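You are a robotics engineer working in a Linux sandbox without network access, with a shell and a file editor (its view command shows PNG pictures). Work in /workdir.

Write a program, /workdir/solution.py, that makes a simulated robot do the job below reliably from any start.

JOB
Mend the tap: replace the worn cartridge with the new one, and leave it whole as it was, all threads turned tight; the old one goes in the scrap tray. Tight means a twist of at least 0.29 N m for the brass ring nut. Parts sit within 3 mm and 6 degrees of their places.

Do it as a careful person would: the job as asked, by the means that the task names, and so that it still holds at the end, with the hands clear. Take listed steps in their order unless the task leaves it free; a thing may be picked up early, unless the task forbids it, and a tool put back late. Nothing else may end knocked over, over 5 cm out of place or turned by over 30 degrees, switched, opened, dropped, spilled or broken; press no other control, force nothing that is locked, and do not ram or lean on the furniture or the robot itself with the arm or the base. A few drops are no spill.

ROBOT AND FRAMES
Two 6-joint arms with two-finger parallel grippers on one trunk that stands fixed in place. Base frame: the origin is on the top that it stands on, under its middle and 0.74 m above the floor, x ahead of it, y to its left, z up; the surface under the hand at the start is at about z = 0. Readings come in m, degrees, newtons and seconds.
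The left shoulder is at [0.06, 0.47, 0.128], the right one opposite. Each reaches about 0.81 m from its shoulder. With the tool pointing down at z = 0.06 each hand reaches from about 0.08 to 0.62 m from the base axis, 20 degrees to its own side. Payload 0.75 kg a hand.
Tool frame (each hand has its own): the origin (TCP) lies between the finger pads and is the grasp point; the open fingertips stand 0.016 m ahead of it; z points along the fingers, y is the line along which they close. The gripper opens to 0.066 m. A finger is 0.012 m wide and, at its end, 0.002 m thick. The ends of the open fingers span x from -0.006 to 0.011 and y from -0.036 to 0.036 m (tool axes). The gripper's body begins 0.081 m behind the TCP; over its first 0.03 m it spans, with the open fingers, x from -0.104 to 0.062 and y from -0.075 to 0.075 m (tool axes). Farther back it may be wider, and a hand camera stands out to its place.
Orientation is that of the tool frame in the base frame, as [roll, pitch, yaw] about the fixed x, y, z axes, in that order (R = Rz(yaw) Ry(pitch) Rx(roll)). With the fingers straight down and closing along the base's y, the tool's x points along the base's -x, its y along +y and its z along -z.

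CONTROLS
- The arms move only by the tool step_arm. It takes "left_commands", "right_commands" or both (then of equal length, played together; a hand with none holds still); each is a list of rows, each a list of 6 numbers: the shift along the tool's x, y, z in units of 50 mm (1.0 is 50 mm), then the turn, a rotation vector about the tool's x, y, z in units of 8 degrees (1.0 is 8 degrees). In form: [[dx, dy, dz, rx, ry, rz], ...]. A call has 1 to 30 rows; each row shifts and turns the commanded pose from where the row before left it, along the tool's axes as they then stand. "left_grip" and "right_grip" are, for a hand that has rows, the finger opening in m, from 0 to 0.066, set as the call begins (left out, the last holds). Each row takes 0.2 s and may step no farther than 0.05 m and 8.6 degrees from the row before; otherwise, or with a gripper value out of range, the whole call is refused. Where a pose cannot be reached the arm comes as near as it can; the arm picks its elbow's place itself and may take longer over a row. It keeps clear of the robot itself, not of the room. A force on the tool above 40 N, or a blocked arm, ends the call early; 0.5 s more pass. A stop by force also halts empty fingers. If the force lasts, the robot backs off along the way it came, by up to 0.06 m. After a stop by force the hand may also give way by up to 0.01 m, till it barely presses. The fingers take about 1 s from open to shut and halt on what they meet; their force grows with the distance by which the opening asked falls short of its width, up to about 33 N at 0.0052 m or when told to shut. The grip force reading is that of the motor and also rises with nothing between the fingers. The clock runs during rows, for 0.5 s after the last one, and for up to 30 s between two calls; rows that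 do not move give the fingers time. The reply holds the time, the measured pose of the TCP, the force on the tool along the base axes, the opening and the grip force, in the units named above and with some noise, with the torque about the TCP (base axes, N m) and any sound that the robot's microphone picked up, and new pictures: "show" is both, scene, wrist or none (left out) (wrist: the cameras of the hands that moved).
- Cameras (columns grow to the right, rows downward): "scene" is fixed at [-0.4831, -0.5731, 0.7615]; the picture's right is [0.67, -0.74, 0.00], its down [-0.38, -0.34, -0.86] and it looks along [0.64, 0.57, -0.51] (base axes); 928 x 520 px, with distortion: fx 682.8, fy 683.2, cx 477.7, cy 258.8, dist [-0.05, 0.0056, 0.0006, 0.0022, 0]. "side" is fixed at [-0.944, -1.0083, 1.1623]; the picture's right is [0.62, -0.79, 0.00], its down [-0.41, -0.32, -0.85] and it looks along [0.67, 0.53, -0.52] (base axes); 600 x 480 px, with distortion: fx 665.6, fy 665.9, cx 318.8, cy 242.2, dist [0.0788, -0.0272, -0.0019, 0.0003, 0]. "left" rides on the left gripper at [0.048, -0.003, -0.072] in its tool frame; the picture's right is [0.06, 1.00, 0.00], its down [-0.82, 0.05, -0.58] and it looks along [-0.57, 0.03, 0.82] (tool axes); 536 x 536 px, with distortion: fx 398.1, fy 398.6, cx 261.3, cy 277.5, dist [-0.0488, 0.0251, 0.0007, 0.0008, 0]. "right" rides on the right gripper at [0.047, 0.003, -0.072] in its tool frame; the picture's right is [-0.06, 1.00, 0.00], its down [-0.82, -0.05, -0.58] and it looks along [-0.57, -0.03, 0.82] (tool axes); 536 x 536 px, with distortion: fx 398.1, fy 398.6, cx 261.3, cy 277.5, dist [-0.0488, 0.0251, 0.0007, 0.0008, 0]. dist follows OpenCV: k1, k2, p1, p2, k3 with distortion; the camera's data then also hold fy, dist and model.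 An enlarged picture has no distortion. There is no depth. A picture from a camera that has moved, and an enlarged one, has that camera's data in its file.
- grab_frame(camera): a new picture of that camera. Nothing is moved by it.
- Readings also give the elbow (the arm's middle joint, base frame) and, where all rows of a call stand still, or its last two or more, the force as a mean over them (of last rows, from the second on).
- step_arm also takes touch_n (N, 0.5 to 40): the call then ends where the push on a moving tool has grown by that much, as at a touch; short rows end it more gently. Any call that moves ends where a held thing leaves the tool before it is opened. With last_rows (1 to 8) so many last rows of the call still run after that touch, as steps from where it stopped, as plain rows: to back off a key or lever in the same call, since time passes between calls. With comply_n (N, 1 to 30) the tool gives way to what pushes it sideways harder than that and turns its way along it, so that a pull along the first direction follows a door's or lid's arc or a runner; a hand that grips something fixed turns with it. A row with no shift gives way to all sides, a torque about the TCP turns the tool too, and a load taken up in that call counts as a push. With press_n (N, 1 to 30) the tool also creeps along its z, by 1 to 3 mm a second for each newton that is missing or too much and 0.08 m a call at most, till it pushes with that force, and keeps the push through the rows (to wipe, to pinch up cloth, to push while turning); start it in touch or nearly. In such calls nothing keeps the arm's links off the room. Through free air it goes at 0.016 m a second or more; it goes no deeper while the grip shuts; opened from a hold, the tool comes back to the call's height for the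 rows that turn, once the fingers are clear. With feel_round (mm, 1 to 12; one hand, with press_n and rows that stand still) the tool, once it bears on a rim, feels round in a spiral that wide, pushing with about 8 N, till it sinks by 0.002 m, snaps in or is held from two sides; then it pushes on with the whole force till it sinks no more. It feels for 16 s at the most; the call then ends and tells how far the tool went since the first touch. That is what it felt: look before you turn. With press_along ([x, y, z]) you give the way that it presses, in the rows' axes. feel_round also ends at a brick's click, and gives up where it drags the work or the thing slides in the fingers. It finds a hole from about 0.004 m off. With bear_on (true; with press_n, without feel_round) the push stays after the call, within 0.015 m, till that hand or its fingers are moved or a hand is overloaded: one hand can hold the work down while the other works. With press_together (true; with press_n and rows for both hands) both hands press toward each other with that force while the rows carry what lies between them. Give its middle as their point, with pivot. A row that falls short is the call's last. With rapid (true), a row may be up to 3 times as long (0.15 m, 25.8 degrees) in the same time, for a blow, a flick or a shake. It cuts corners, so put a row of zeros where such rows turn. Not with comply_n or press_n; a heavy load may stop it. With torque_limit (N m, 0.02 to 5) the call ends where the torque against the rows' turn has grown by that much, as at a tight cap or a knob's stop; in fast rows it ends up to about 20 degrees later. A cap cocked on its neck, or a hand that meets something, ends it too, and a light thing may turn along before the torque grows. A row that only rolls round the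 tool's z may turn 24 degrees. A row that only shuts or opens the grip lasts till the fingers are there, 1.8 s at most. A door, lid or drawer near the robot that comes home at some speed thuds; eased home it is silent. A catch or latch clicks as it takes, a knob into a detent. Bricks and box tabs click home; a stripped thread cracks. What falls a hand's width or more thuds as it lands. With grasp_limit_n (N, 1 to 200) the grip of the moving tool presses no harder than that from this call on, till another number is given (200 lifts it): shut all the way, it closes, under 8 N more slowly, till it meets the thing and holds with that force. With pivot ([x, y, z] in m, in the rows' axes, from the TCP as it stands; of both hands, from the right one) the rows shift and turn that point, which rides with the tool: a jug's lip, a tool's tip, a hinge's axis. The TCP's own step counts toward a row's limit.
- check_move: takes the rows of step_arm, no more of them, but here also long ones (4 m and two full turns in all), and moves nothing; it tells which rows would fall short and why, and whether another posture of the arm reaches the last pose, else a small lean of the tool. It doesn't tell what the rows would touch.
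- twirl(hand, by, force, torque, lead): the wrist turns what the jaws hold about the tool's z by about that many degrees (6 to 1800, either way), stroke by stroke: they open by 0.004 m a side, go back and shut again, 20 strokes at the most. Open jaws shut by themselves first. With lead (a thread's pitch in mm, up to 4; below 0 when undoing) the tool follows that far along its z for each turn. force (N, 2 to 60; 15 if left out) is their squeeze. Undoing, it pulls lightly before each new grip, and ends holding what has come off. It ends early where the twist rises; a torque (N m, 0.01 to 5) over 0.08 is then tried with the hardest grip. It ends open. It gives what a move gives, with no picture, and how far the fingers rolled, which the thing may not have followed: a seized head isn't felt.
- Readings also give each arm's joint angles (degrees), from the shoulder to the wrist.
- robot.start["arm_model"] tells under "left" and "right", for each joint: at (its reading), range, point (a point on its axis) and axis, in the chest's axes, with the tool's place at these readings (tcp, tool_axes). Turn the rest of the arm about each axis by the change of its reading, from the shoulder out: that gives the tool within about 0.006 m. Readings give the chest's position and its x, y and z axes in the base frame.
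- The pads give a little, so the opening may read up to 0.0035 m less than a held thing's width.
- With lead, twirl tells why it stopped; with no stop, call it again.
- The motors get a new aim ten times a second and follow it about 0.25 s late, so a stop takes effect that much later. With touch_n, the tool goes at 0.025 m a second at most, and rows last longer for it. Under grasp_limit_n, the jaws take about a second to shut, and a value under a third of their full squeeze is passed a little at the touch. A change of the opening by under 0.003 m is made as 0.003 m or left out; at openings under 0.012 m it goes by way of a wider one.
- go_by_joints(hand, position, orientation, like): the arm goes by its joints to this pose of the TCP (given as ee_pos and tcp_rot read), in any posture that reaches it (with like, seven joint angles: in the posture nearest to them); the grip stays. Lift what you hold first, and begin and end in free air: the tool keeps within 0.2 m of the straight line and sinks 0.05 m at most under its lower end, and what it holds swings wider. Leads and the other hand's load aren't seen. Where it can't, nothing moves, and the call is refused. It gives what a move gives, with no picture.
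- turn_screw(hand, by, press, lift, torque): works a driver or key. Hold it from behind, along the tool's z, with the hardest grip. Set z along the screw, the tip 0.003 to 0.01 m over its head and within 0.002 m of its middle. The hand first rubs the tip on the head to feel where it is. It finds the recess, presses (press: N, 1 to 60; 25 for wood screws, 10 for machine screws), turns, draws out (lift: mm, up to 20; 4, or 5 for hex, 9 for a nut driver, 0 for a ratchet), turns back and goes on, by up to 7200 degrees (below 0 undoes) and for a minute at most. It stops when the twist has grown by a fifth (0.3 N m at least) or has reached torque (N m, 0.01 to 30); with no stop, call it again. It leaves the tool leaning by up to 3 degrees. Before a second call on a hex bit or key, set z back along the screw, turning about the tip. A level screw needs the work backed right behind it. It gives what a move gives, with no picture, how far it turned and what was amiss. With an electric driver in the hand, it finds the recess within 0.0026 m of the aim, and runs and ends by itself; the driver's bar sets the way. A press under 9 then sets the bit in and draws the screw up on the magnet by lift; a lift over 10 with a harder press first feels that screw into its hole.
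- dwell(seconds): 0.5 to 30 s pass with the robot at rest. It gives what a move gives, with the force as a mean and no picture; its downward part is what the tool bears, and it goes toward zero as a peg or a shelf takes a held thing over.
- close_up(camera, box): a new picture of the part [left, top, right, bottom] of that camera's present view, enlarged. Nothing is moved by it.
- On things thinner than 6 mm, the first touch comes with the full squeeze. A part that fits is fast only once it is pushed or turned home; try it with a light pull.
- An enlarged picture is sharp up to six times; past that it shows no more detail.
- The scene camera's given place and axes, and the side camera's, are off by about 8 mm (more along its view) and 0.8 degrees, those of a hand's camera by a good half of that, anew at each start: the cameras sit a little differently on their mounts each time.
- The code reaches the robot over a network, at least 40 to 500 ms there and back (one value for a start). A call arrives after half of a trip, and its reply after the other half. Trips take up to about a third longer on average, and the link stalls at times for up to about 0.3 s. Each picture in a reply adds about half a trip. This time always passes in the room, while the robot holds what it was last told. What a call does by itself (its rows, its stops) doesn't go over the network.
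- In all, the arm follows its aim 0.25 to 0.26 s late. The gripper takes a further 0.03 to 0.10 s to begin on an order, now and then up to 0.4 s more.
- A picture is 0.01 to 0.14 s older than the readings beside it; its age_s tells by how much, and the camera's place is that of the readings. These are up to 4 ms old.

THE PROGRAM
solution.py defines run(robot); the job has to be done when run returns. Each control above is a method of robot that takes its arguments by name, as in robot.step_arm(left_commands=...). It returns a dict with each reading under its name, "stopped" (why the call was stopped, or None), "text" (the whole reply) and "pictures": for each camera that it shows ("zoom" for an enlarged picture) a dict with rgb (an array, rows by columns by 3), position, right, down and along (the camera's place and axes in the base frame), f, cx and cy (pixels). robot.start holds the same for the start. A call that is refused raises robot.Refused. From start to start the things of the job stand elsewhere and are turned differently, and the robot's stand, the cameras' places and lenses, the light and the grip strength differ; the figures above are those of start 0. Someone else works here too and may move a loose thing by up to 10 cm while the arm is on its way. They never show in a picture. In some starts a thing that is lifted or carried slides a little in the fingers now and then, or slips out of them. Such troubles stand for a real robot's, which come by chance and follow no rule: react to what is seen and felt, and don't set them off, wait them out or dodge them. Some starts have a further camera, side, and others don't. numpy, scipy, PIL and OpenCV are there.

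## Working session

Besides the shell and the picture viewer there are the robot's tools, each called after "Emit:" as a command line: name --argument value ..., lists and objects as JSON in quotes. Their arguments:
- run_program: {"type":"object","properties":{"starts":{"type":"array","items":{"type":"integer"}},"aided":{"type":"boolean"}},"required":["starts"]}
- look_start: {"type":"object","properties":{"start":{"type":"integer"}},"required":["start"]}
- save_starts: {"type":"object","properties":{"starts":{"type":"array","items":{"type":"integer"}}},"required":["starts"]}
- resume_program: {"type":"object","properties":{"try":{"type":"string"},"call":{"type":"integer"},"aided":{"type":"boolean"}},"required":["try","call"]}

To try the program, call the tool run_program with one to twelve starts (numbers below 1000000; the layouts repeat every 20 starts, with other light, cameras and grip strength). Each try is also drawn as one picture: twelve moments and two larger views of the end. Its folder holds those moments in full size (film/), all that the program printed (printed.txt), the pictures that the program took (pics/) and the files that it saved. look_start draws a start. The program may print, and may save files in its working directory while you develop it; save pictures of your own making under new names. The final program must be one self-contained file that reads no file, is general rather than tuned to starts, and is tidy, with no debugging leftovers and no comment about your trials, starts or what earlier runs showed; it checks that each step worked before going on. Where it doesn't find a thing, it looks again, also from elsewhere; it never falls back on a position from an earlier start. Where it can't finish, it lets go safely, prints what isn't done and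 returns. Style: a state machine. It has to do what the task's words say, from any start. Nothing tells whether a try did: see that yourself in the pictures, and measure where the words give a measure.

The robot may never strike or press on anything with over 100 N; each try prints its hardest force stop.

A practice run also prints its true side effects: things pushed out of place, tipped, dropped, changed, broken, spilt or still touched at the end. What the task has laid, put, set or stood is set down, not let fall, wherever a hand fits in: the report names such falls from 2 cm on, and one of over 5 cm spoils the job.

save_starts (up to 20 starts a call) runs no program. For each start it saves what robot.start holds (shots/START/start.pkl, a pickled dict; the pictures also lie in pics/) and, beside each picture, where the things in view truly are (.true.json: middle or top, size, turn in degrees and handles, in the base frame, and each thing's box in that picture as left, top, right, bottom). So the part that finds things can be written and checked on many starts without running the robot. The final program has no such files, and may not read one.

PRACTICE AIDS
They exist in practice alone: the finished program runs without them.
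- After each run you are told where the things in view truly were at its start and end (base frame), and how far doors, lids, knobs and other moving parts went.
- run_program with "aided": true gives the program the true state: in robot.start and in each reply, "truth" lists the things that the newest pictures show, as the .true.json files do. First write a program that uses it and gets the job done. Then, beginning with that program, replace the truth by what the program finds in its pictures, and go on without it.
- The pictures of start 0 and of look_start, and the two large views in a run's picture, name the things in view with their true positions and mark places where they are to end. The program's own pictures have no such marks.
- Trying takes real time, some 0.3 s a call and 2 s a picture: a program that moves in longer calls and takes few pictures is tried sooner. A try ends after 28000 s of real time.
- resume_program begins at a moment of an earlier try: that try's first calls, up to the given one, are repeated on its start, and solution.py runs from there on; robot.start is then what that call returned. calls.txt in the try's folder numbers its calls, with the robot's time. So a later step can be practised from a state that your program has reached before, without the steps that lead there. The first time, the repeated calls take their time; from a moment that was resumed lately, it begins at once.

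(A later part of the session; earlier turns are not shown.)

```bash
cd /workdir/runs/$(ls /workdir/runs | tail -1) && grep "sight\|FORGET\|TROUBLE\|find_tray" log.txt | cut -c1-150; sed -n '/== pick_up worn/,$p' log.txt | grep -v "      step\|settle\|spin -1.5\|travel" | cut -c1-170
```

```text
  sight left (0, 0.21, 0.05) 9.8 [281.  143.8] 4.0
  sight left (-55, 0.16, 0.04) 3.8 [273.3 141.2] 0.7
  sight left (0, 0.15, 0.08) 0.6 [273.7 140.6] 0.8
  sight left (55, 0.16, 0.04) 1.3 [273.7 141.2] 0.1
  sight left (0, 0.14, 0.03) 0.3 [273.5 141.1] -0.2
  sight left (110, 0.14, 0.02) 0.3 [273.5 141.4] -0.3
  sight left (55, 0.125, 0) 0.2 [273.5 141.5] -0.4
  sight left (-55, 0.125, 0) 0.1 [273.9 140.5] -0.5
  sight left (-110, 0.14, 0.02) 0.6 [273.6 141.1] -0.5
  sight left (0, 0.12, 0) 0.6 [273.7 140.9] -0.5
  sight right (0, 0.21, 0.05) 18.5 [272.3 142. ] -0.9
  sight right (-55, 0.16, 0.04) 4.6 [270.4 140. ] -1.0
  sight right (0, 0.15, 0.08) 0.6 [270.3 139.2] -1.1
  sight right (55, 0.16, 0.04) inf [270.3 139.2] -1.1
  sight right (0, 0.14, 0.03) 0.8 [272.  140.8] -0.8
    find_tray (np.float64(1.0), array([ 287.9, -188.3]), 78)
    find_tray (np.float64(1.0), array([ 286., -188.]), 78)
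    FORGET [-0.1  2.1  1.4  0.2 -0.2 -0.1] [57.4  8.6 97.1 -4.3 76.2  5.5]
TROUBLE press_home the left arm was stopped: stopped in row 3 (left hand): the force on the tool passed its limit at 40 N (the readings are from after
== pick_up worn cartridge t491 cpu19
    fit#45 0.79 d[ 0.6  0.6  3.3 -0.4 -0.3 -0.3] at [-155.9 -141.9    1.4] tilt[-0.1  0.5] hd-30 [([0.113, 0.007, 0.038], 0.0, -60.0, 0)]
    fit#46 0.73 d[ 0.5  0.5 -0.3 -0.3 -0.2 -0.1] at [-156.  -141.9    1.1] tilt[0.  0.3] hd-29 [([0.113, 0.007, 0.038], 0.0, -60.0, 0)]
    grip 0 -> 22.6 33.2
    fit#47 0.73 d[ 0.9 -0.1 -0.2 -0.4 -0.  -0.5] at [-155.6 -143.    25.8] tilt[-0.2  0.8] hd45 [([0.113, 0.006, 0.063], 0.025, -60.0, 1)]
== lay_down worn cartridge t523 cpu19
    find_tray (np.float64(1.0), array([ 286., -188.]), 78)
    fit#49 0.67 d[ 0.3 -0.1 -0.4 -0.   0.  -0.1] at [  18.6 -327.5   50.4] tilt[ 0.1 -0.1] hd45 [([0.291, -0.18, 0.086], 0.049, -60.0, 0)]
    push to 49.0 (3,) left 13.4 [  19.1 -329.8   62.4] tilt[0.  0.4] hd46 F 7.5
    grip 45 -> 44.7 0.0
    fit#50 0.80 d[-0.2  0.3 -0.7 -0.1 -0.6 -0.4] at [  21.1 -328.4    4.8] tilt[-0.5 -0.4] hd45 [([0.292, -0.181, 0.042], 0.004, -59.0, 0)]
== pick_up new cartridge t547 cpu20
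    fit#51 0.78 d[ 0.1  0.3  0.4 -0.4  0.4  0.2] at [-133.7  -62.     0.4] tilt[0.4 0.4] hd1 [([0.138, 0.089, 0.038], 0.0, 42.0, 0)]
    fit#52 0.76 d[ 0.   0.2 -0.1 -0.5  0.4  0.3] at [-133.7  -62.4    0.3] tilt[0.4 0.5] hd1 [([0.138, 0.089, 0.038], 0.0, 42.0, 0)]
    grip 0 -> 22.6 32.8
    fit#53 0.69 d[ 0.2 -0.  -0.  -0.1 -0.5  0.1] at [-133.9  -61.    28.7] tilt[0.3 0.1] hd-104 [([0.138, 0.09, 0.066], 0.028, 42.0, 0)]
== put_on new cartridge t572 cpu20
    fit#54 0.66 d[-0.1  0.  -0.3  0.1  0.3 -0. ] at [ -1.2  -1.1 127.1] tilt[-0.   0.1] hd-60 [([0.268, 0.15, 0.165], 0.128, 87.0, 0)]
    push to 133.5 (7,) left 28.8 [  0.8  -0.9 162.3] tilt[ 0.2 -0.2] hd-59 F 9.1
    push to 133.5 (24, 'snap', 0.002) left 28.6 [  0.7  -0.8 162.1] tilt[ 0.2 -0.2] hd-59 F 7.5
    grip 45 -> 44.5 0.0
== press_home new cartridge t645 cpu21
    ! t685 stopped in row 3 (left hand): the force on the tool passed its limit at 40 N (the readings are from after the stop); the commanded pose is now the measured one
    FORGET [-0.1  2.1  1.4  0.2 -0.2 -0.1] [57.4  8.6 97.1 -4.3 76.2  5.5]
TROUBLE press_home the left arm was stopped: stopped in row 3 (left hand): the force on the tool passed its limit at 40 N (the readings are from after the stop); the comm
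== recover new cartridge t685 cpu21
== give_up new cartridge t685 cpu21
```

```bash
cd /workdir/runs/017_start0 && sed -n '/== put_on new/,$p' log.txt | grep "step\|push" | cut -c1-100 | awk 'NR<22 || NR%3==0'; sed -n '/== take_off worn/,/== lay_down/p' log.txt | grep "step" | cut -c1-100
```

```text
      step [  0.9  -1.  173. ] tilt[ 0.2 -0.2] hd-59 load 0.0 F 1.9 w22.6
      step [  0.8  -0.7 170.8] tilt[ 0.2 -0.3] hd-59 load 0.0 F 1.9 w22.6
      step [  0.7  -0.4 167.3] tilt[0.  0.2] hd-59 load 0.0 F 0.4 w22.6
      step [  0.1  -0.6 165.5] tilt[-0.1 -0. ] hd-59 load 0.0 F 1.5 w22.6
      step [  0.8  -1.  162.5] tilt[ 0.2 -0.2] hd-59 load 0.0 F 1.4 w22.6
      step [  0.8  -0.9 162.3] tilt[ 0.2 -0.2] hd-59 load 0.0 F 9.1 w22.6
    push to 133.5 (7,) left 28.8 [  0.8  -0.9 162.3] tilt[ 0.2 -0.2] hd-59 F 9.1
      step [  0.8  -1.  162.3] tilt[ 0.2 -0.2] hd-59 load 0.0 F 8.8 w22.6
      step [  0.8  -1.  162.3] tilt[ 0.2 -0.2] hd-59 load 0.0 F 8.5 w22.6
      step [  0.8  -0.9 162.3] tilt[ 0.3 -0.3] hd-59 load 0.0 F 8.4 w22.6
      step [  0.8  -1.  162.4] tilt[ 0.3 -0.3] hd-59 load 0.0 F 4.6 w22.6
      step [  0.8  -0.9 162.3] tilt[ 0.3 -0.3] hd-59 load 0.0 F 5.4 w22.6
      step [  0.8  -0.9 162.3] tilt[ 0.3 -0.3] hd-59 load 0.0 F 5.9 w22.6
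      step [  0.8  -0.9 162.3] tilt[ 0.2 -0.2] hd-59 load 0.0 F 5.6 w22.6
      step [  0.8  -0.9 162.3] tilt[ 0.2 -0.2] hd-59 load 0.0 F 4.4 w22.6
      step [  0.8  -0.9 162.3] tilt[ 0.2 -0.2] hd-59 load 0.0 F 4.5 w22.6
      step [  0.8  -0.9 162.3] tilt[ 0.2 -0.2] hd-59 load 0.0 F 4.7 w22.6
      step [  0.8  -0.9 162.3] tilt[ 0.2 -0.2] hd-59 load 0.0 F 5.0 w22.6
      step [  0.8  -0.9 162.3] tilt[ 0.2 -0.2] hd-59 load 0.0 F 4.8 w22.6
      step [  0.8  -0.9 162.3] tilt[ 0.2 -0.2] hd-59 load 0.0 F 4.8 w22.6
      step [  0.8  -0.9 162.3] tilt[ 0.2 -0.2] hd-59 load 0.0 F 4.5 w22.6
      step [  0.8  -0.9 162.3] tilt[ 0.2 -0.2] hd-59 load 0.0 F 4.8 w22.6
      step [  0.8  -1.  162.2] tilt[ 0.1 -0.1] hd-59 load 0.0 F 5.4 w22.6
      step [  0.8  -0.9 162.2] tilt[ 0.2 -0.2] hd-59 load 0.0 F 9.6 w22.6
      step [  0.8  -0.9 162.2] tilt[ 0.2 -0.2] hd-59 load 0.0 F 6.0 w22.6
      step [  0.8  -0.9 162.2] tilt[ 0.2 -0.2] hd-59 load 0.0 F 6.0 w22.6
      step [  0.8  -0.9 162.1] tilt[ 0.2 -0.2] hd-59 load 0.0 F 5.8 w22.6
      step [  0.7  -0.8 162.1] tilt[ 0.2 -0.2] hd-59 load 0.0 F 5.7 w22.6
      step [  0.7  -0.8 162.1] tilt[ 0.2 -0.1] hd-59 load 0.0 F 4.7 w22.6
      step [  0.9  -1.1 162.1] tilt[-0. -0.] hd-59 load 0.0 F -1.1 w22.6
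      step [  2.1  -3.6 145.6] tilt[ 0.1 -0.2] hd-59 load 0.0 F 15.8 w27.6
      step [  2.   -3.5 142.2] tilt[ 0.1 -0.2] hd-59 load 0.0 F 15.1 w27.6
      step [  1.8  -3.3 139.4] tilt[ 0.2 -0.2] hd-59 load 0.0 F 15.1 w27.6
      step [  1.9  -3.3 136.2] tilt[ 0.2 -0.2] hd-59 load 0.0 F 14.2 w27.6
      step [  1.9  -3.4 134.8] tilt[ 0.2 -0.2] hd-59 load 0.0 F 19.0 w27.6
      step [  1.9  -3.4 135. ] tilt[ 0.2 -0.2] hd-59 load 9.5 F 25.6 w27.6
      step [  2.   -3.4 135.1] tilt[ 0.2 -0.2] hd-59 load 15.4 F 28.9 w27.6
      step [  2.   -3.4 135. ] tilt[ 0.2 -0.2] hd-59 load 12.4 F 28.1 w27.6
      step [  2.   -3.4 135. ] tilt[ 0.2 -0.2] hd-59 load 15.5 F 36.5 w27.6
      step [  0.    0.2 139.1] tilt[-0.   0.2] hd-59 load -0.0 F -10.3 w22.6
      step [ -0.3   0.3 140.3] tilt[-0.   0.2] hd-59 load -8.3 F -12.9 w22.6
      step [ -0.    0.2 142.4] tilt[-0.1  0.3] hd-59 load -10.9 F -13.0 w22.6
      step [ -0.2  -0.1 144.5] tilt[-0.   0.2] hd-59 load -11.0 F -12.4 w22.6
      step [  0.    0.  144.9] tilt[0.  0.1] hd-59 load -10.4 F -13.0 w22.6
      step [  0.2   0.  146.7] tilt[0.  0.1] hd-59 load -11.0 F -12.9 w22.6
      step [  0.4  -0.1 148.2] tilt[0.1 0. ] hd-59 load -10.9 F -13.1 w22.6
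      step [  0.3  -0.2 149.9] tilt[0.  0.1] hd-59 load -11.1 F -13.4 w22.6
      step [  0.2  -0.4 151.3] tilt[0.  0.1] hd-59 load -11.4 F -13.6 w22.6
      step [  0.5  -0.4 152.7] tilt[0.  0.1] hd-59 load -11.6 F -13.4 w22.6
      step [  0.4  -0.4 154.3] tilt[-0.   0.1] hd-59 load -11.4 F -13.3 w22.6
      step [  0.3  -0.4 155.9] tilt[0.1 0. ] hd-59 load -11.3 F -13.0 w22.6
      step [  0.6  -0.6 160.2] tilt[ 0.2 -0.2] hd-59 load -11.0 F -11.0 w22.6
      step [  0.4  -0.6 162.8] tilt[ 0.2 -0.1] hd-59 load -9.0 F -10.1 w22.6
      step [  1.   -1.4 171.8] tilt[ 0.7 -0.8] hd-59 load -8.1 F -3.9 w22.6
      step [  0.   -0.2 171.5] tilt[0.1 0. ] hd-59 load 0.0 F -3.4 w22.6
      step [  0.   -0.2 171.6] tilt[0.1 0. ] hd-59 load 0.0 F -2.1 w22.6
```

```bash
cd /workdir/src && wc -l *.py && cat a_geo.py c_arm.py
```

```text
  142 a_geo.py
  296 b_cam.py
  269 c_arm.py
  157 d_shapes.py
   73 e_survey.py
  132 f_room.py
  633 g_job.py
   79 z_dev.py
 1781 total
"""Mend the tap: strip it, scrap the worn cartridge, fit the new one and build it up again.

Each arm is calibrated against the tap with its hand camera. Things are located by fitting their outlines to the
pictures, contacts are made by feel, and a state machine (`Mender`) strings the steps together.
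"""

import cv2
import numpy as np
from scipy.optimize import least_squares
from scipy.spatial.transform import Rotation

DEG = np.pi / 180
UP = np.array([0.0, 0.0, 1.0])


class Trouble(Exception):
    """A step did not work."""


# ---------------------------------------------------------------- poses (4 x 4 matrices)

def unit(v):
    return v / (np.linalg.norm(v, axis=-1, keepdims=True) + 1e-15)


def norm(v):
    return float(np.linalg.norm(v))


def turn(rotvec):
    return Rotation.from_rotvec(rotvec).as_matrix()


def turn_of(matrix):
    return Rotation.from_matrix(matrix).as_rotvec()


def wrap(angle):
    return (angle + np.pi) % (2 * np.pi) - np.pi


def frame(position=(0, 0, 0), axes=None):
    pose = np.eye(4)
    pose[:3, 3] = position
    if axes is not None:
        pose[:3, :3] = axes
    return pose


def inverse(pose):
    return frame(-pose[:3, :3].T @ pose[:3, 3], pose[:3, :3].T)


def apply(pose, points):
    return np.asarray(points) @ pose[:3, :3].T + pose[:3, 3]


def nudge(step):
    """The pose of a shift step[:3] and a rotation vector step[3:]."""
    return frame(step[:3], turn(step[3:]))


def step_of(pose):
    return np.r_[pose[:3, 3], turn_of(pose[:3, :3])]


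def raised(pose, height):
    return frame(UP * height) @ pose


def at_height(pose, height):
    return raised(pose, height - pose[2, 3])


def upright(position, yaw=0.0):
    return frame(position, turn(UP * yaw))


def yaw_of(pose):
    return np.arctan2(pose[1, 0], pose[0, 0])


def apart(one, other):
    """The level distance between two poses."""
    return norm(one[:2, 3] - other[:2, 3])


def hand_down(position, heading, lean=0.0):
    """Tool pose with the camera looking toward `heading`, the fingers leaning that way by `lean`."""
    return frame(position, turn(UP * heading) @ turn([0, np.pi - lean, 0]))


def heading_of(tool):
    return np.arctan2(-tool[0, 1], tool[1, 1])


def toward(heading):
    return np.array([np.cos(heading), np.sin(heading), 0.0])


def lean_of(pose):
    return np.arccos(min(1.0, abs(pose[2, 2])))


def between(start, end, share):
    swing = turn_of(end[:3, :3] @ start[:3, :3].T)
    return frame(start[:3, 3] + share * (end[:3, 3] - start[:3, 3]), turn(swing * share) @ start[:3, :3])


def rigid(matrix):
    left, _, right = np.linalg.svd(matrix)
    return left @ right


def jacobian(function, point, steps):
    base = function(point)
    return np.array([(function(point + step) - base) / norm(step) for step in np.diag(steps)]).T


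def grid(*ranges):
    return np.stack(np.meshgrid(*ranges, indexing="ij"), -1).reshape(-1, len(ranges))


def span(reach, stride):
    """Evenly spaced values from -reach to reach, with 0 among them."""
    count = int(np.ceil(reach / stride - 1e-6))
    return np.linspace(-reach, reach, 2 * count + 1)


def nudges(x=(0,), y=(0,), z=(0,), roll=(0,), pitch=(0,), yaw=(0,)):
    """The poses of all combinations of the given shifts and turns."""
    steps = grid(x, y, z, roll, pitch, yaw).astype(float)
    poses = np.tile(np.eye(4), (len(steps), 1, 1))
    poses[:, :3, 3], poses[:, :3, :3] = steps[:, :3], turn(steps[:, 3:])
    return poses


def spread_of(shift, angle):
    """The covariance of a nudge."""
    return np.diag(np.r_[np.broadcast_to(shift, 3), np.broadcast_to(angle, 3)] ** 2)


# ---------------------------------------------------------------- arms

JOINTS = [0, 1, 3, 4, 5, 6]
STICTION = np.array([0.10, 0.58, 0.38, 0.15, 0.22, 0.12]) * DEG   # half width of each joint's dead band
STIFFNESS = np.array([100.0, 250.0, 280.0, 150.0, 250.0, 10.6])   # N m / rad
LINK_MASSES = (0.8, 0.65, 0.7)
OPEN = 0.066
STILL = [0.0] * 6
NO_POINTS = np.zeros((0, 3))

# Spread of what is calibrated per arm: six joint offsets and three joint compliances.
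ARM_SPREAD = np.r_[np.array([1, 2, 3, 3, 3, 7]) * DEG, np.array([0.3, 0.6, 1.5]) * DEG]


class Chain:
    """Kinematics of one arm."""

    def __init__(self, start, hand):
        model = start["arm_model"][hand]
        chest = frame(start["chest position"], rigid(np.array(start["chest axes"]).T))
        self.home = np.array(model["at"])[JOINTS] * DEG
        self.limits = np.array(model["range"])[JOINTS] * DEG
        self.points = apply(chest, np.array(model["point"])[JOINTS])
        self.axes = unit(np.array(model["axis"])[JOINTS] @ chest[:3, :3].T)
        self.tool = chest @ frame(model["tcp"], rigid(np.array(model["tool_axes"]).T))
        self.shoulder = self.points[1]
        self.hand_length = norm(self.tool[:3, 3] - self.points[4])
        self.length = norm(self.points[2] - self.points[1]) + norm(self.points[4] - self.points[2])

    def links(self, q):
        pose, points, axes = np.eye(4), [], []
        for point, axis, swing in zip(self.points, self.axes, turn(self.axes * (q - self.home)[:, None])):
            points.append(apply(pose, point))
            axes.append(pose[:3, :3] @ axis)
            pose = pose @ frame(point - swing @ point, swing)
        return pose @ self.tool, np.array(points), np.array(axes)

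    def pose(self, q):
        return self.links(q)[0]

    def rates(self, q):
        pose, points, axes = self.links(q)
        return np.r_[np.cross(axes, pose[:3, 3] - points).T, axes.T]

    def joints(self, target, q):
        for _ in range(30):
            pose = self.pose(q)
            miss = np.r_[target[:3, 3] - pose[:3, 3], turn_of(target[:3, :3] @ pose[:3, :3].T)]
            if norm(miss) < 1e-5:
                break
            rates = self.rates(q)
            step = np.linalg.solve(rates.T @ rates + 1e-5 * np.eye(6), rates.T @ miss)
            q = q + step / max(1.0, norm(step) / 0.4)
        return q

    def weight(self, q):
        """Gravity's torque on each joint."""
        pose, points, axes = self.links(q)
        middles = (0.3 * points[1] + 0.7 * points[2], (points[2] + points[4]) / 2, (points[4] + pose[:3, 3]) / 2)
        torque = np.zeros(6)
        for last, mass, middle in zip((1, 2, 4), LINK_MASSES, middles):
            share = (axes * np.cross(middle - points, -9.81 * mass * UP)).sum(1)
            torque[:last + 1] += share[:last + 1]
        return torque

    def wrist(self, tool):
        """Where the wrist is, from the shoulder."""
        return tool[:3, 3] - self.hand_length * tool[:3, 2] - self.shoulder

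    def stretch(self, tool):
        return norm(self.wrist(tool)) / self.length

    def bearing(self, point):
        return np.arctan2(point[1] - self.shoulder[1], point[0] - self.shoulder[0])

    def roll(self, tool):
        """About the angle of the last joint."""
        return wrap(heading_of(tool) - self.bearing(tool[:3, 3]))

    def forearm(self, tool):
        """Points under the forearm."""
        wrist = self.wrist(tool)
        bend = self.length / 2 * np.sqrt(max(1 - self.stretch(tool) ** 2, 0))
        elbow = wrist / 2 + bend * unit(UP - unit(wrist) * unit(wrist)[2])
        return self.shoulder - 0.04 * UP + np.linspace(wrist, elbow, 10)

    def drawn_in(self, tool):
        """The pose, shifted level toward the shoulder as far as is needed to reach it."""
        wrist = self.wrist(tool)
        excess = norm(wrist[:2]) - np.sqrt(max((0.95 * self.length) ** 2 - wrist[2] ** 2, 0.01))
        return frame(-unit(wrist * [1, 1, 0]) * max(excess, 0)) @ tool

    def course(self, stops, stride):
        """Poses from stop to stop, swinging round the shoulder and rolling the way that the last joint can."""
        def split(tool):
            bearing, roll = self.bearing(tool[:3, 3]), self.roll(tool)
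            return np.array([bearing, roll]), inverse(upright(self.shoulder, bearing)) @ tool @ upright(0, roll)

        poses = []
        for (first, start), (last, end) in zip(map(split, stops), map(split, stops[1:])):
            gap, (swing, spin) = step_of(inverse(start) @ end), last - first
            length = np.hypot(norm(gap[:3]), swing * max(start[0, 3], end[0, 3]))
            count = int(max(length / stride, (norm(gap[3:]) + abs(swing + spin)) / (7.5 * DEG))) + 1
            for share in np.arange(1, count + 1) / count:
                bearing, roll = first + share * (last - first)
                poses.append(upright(self.shoulder, bearing) @ between(start, end, share) @ upright(0, -roll))
        return poses


class Arm:
    """One arm with its camera, driven in the true frame: its readings are corrected by the calibration."""

    def __init__(self, robot, hand):
        self.robot, self.hand = robot, hand
        self.chain = Chain(robot.start, hand)
        self.errors = np.zeros(len(ARM_SPREAD))
        self.heard = ""
        self.load = NO_POINTS       # corner points of what it holds, in the tool frame
        self.read(robot.start)
        self.mount = inverse(self.reading) @ View(robot.start["pictures"][hand]).pose
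        self.found_mount = None
        self.aim = self.q.copy()
        self.droop = np.zeros(6)

    def read(self, reply):
        angles = np.array(reply[self.hand + "_tcp_rot"]) * DEG
        self.reading = frame(reply[self.hand + "_ee_pos"], Rotation.from_euler("xyz", angles).as_matrix())
        self.q = self.chain.joints(self.reading, np.array(reply[self.hand + "_joint angles"])[JOINTS] * DEG)
        self.width = reply[self.hand + "_width"]
        self.force = reply.get(self.hand + "_mean force", reply[self.hand + "_ft_force"])[2]
        self.twist = reply[self.hand + "_torque"][2]
        self.heard += "".join(line for line in reply["text"].splitlines() if line.startswith("heard"))
        return reply

    def look(self):
        view = View(self.robot.grab_frame(camera=self.hand)["pictures"][self.hand])
        if self.found_mount is None:
            view.pose = self.mount
            self.found_mount = find_mount(view, np.eye(4), self.width)
            if self.found_mount is not None:
                self.mount = self.found_mount
        view.pose = self.pose @ self.mount
        hide_fingers(view, self.mount, self.width)
        return view

    @staticmethod
    def bend(errors, weight):
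        return errors[:6] + np.r_[0, errors[6], errors[7], 0, errors[8], 0] * weight

    def pose_at(self, q):
        return self.chain.pose(q + self.bend(self.errors, self.chain.weight(q)))

    @property
    def pose(self):
        return self.pose_at(self.q)

    def joints_for(self, target, near):
        bend = self.bend(self.errors, self.chain.weight(near))
        true = self.chain.joints(target, near + bend)
        for _ in range(2):
            bend = self.bend(self.errors, self.chain.weight(true - bend))
        return true - bend

    def reaches(self, tool):
        if self.chain.stretch(tool) > 0.97 or norm(self.chain.wrist(tool)[:2]) < 0.16:
            return False
        q = self.joints_for(tool, np.array([-self.chain.bearing(tool[:3, 3]), 0.3, 1.3, 0, 1.5, self.chain.roll(tool)]))
        return (abs(q - self.chain.limits.mean(1)) < np.diff(self.chain.limits).ravel() / 2 - 4 * DEG).all() \
            and abs(q[3]) < 70 * DEG and q[4] > 15 * DEG

    def neutral(self, q):
        """The aim at which no joint at q strains against its friction."""
        return q - self.chain.weight(q) * np.array([0, 0.18, 0.17, 0, 0, 0]) * DEG + self.droop

    def send(self, aims, grip=None, hold=0, **options):
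        """Play joint aims as rows; says whether a torque limit ended them early."""
        rows, last = [], self.chain.pose(self.aim)
        for aim in aims:
            goal = self.chain.pose(aim)
            step = step_of(inverse(last) @ goal)
            count = int(max(norm(step[:3]) / 0.048, norm(step[3:]) / (8.4 * DEG))) + 1
            poses = [between(last, goal, i / count) for i in range(count + 1)]
            rows += [(step_of(inverse(a) @ b) / np.repeat([0.05, 8 * DEG], 3)).tolist()
                     for a, b in zip(poses, poses[1:])]
            last = goal
        rows += [STILL] * hold
        if grip is not None:
            options[self.hand + "_grip"] = float(grip)
        for first in range(0, len(rows), 30):
            options[self.hand + "_commands"] = rows[first:first + 30]
            stopped = self.read(self.robot.step_arm(**options))["stopped"]
            if stopped:
                self.forget_aim()
                if "torque_limit" in options:
                    return True
                raise Trouble(f"the {self.hand} arm was stopped: {stopped}")
        if len(aims):
            self.aim = aims[-1]
        return False

    def forget_aim(self):
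        self.droop = np.zeros(6)
        self.aim = self.neutral(self.q)

    def move(self, *targets, stride=0.025, force=None, hold=1, **options):
        """Drive through the targets, leading each joint by its dead band.

        `force` is an upward force that the hand bears in a contact; the joints are aimed so that it does not bend
        the arm off its course. In free air, how far each joint droops is learnt instead.
        """
        start, q, side, aims = self.q, self.q, np.zeros(6), []
        for pose in self.chain.course([self.pose, *targets], stride):
            before, q = q, self.joints_for(pose, q)
            side = np.clip(side + (q - before) / (0.12 * DEG), -1, 1)
            aims.append(self.neutral(q) + side * STICTION - (force or 0) * self.chain.rates(q)[2] / STIFFNESS)
        self.send(aims, hold=hold, **options)
        lag = self.aim - self.neutral(self.q)
        if force is None and abs(lag).max() > 4 * DEG:
            self.forget_aim()
        elif force is None:
            moved = (abs(self.q - start) > 0.15 * DEG) & (abs(side) > 0.9)
            self.droop += np.where(moved, 0.6 * (lag - side * STICTION), lag - np.clip(lag, -STICTION, STICTION))

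    def settle(self, target, within=0.0006, ahead=0.0):
        """Correct, in free air, until the point `ahead` of the TCP is where it is at the target."""
        for _ in range(8):
            pose = self.pose
            gap = apply(pose, UP * ahead) - apply(target, UP * ahead)
            angle = norm(turn_of(target[:3, :3] @ pose[:3, :3].T))
            if norm(gap[:2]) < within and abs(gap[2]) < within + 0.0005 and angle < 0.6 * DEG:
                return
            self.move(target, stride=0.01)
        if norm(gap) > within + 0.004:
            raise Trouble(f"the {self.hand} hand does not get to its place")

    def push(self, target, limit, sound=None, stride=0.003):
        """Feel straight up or down toward the target until it is reached, `limit` newtons resist or the sound is heard.

        A push down begins in free air, where the joints' own drag is read. Returns the distance left.
        """
        way = np.sign(target[2, 3] - self.pose[2, 3])
        drag, resistance, self.heard = None if way < 0 else 2.0, 0.0, ""
        for _ in range(int(abs(target[2, 3] - self.pose[2, 3]) / stride) + 25):
            left = way * (target[2, 3] - self.pose[2, 3])
            if left < 0.0006 or resistance > limit or sound and sound in self.heard:
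                break
            self.move(raised(target, -way * max(left - stride, -0.001)), force=-way * resistance, hold=2)
            drag = self.force if drag is None else drag
            resistance = max(-way * self.force - drag, 0.0)
        return way * (target[2, 3] - self.pose[2, 3])

    def ease(self, target):
        """Take the strain off what the hand bears on, at its present height, and line up with the target."""
        for _ in range(2):
            self.move(at_height(target, self.pose[2, 3]), force=0.0)
        self.relax()

    def relax(self):
        self.send([self.neutral(self.q)])

    def spin(self, angle, pace, **options):
        """Turn the last joint alone, by `pace` a row; says whether a torque limit ended it."""
        count = int(np.ceil(abs(angle) / pace))
        return self.send([self.aim + np.eye(6)[5] * angle * (i + 1) / count for i in range(count)], **options)

    def grip(self, opening):
        self.send([], grip=opening, hold=5)
```

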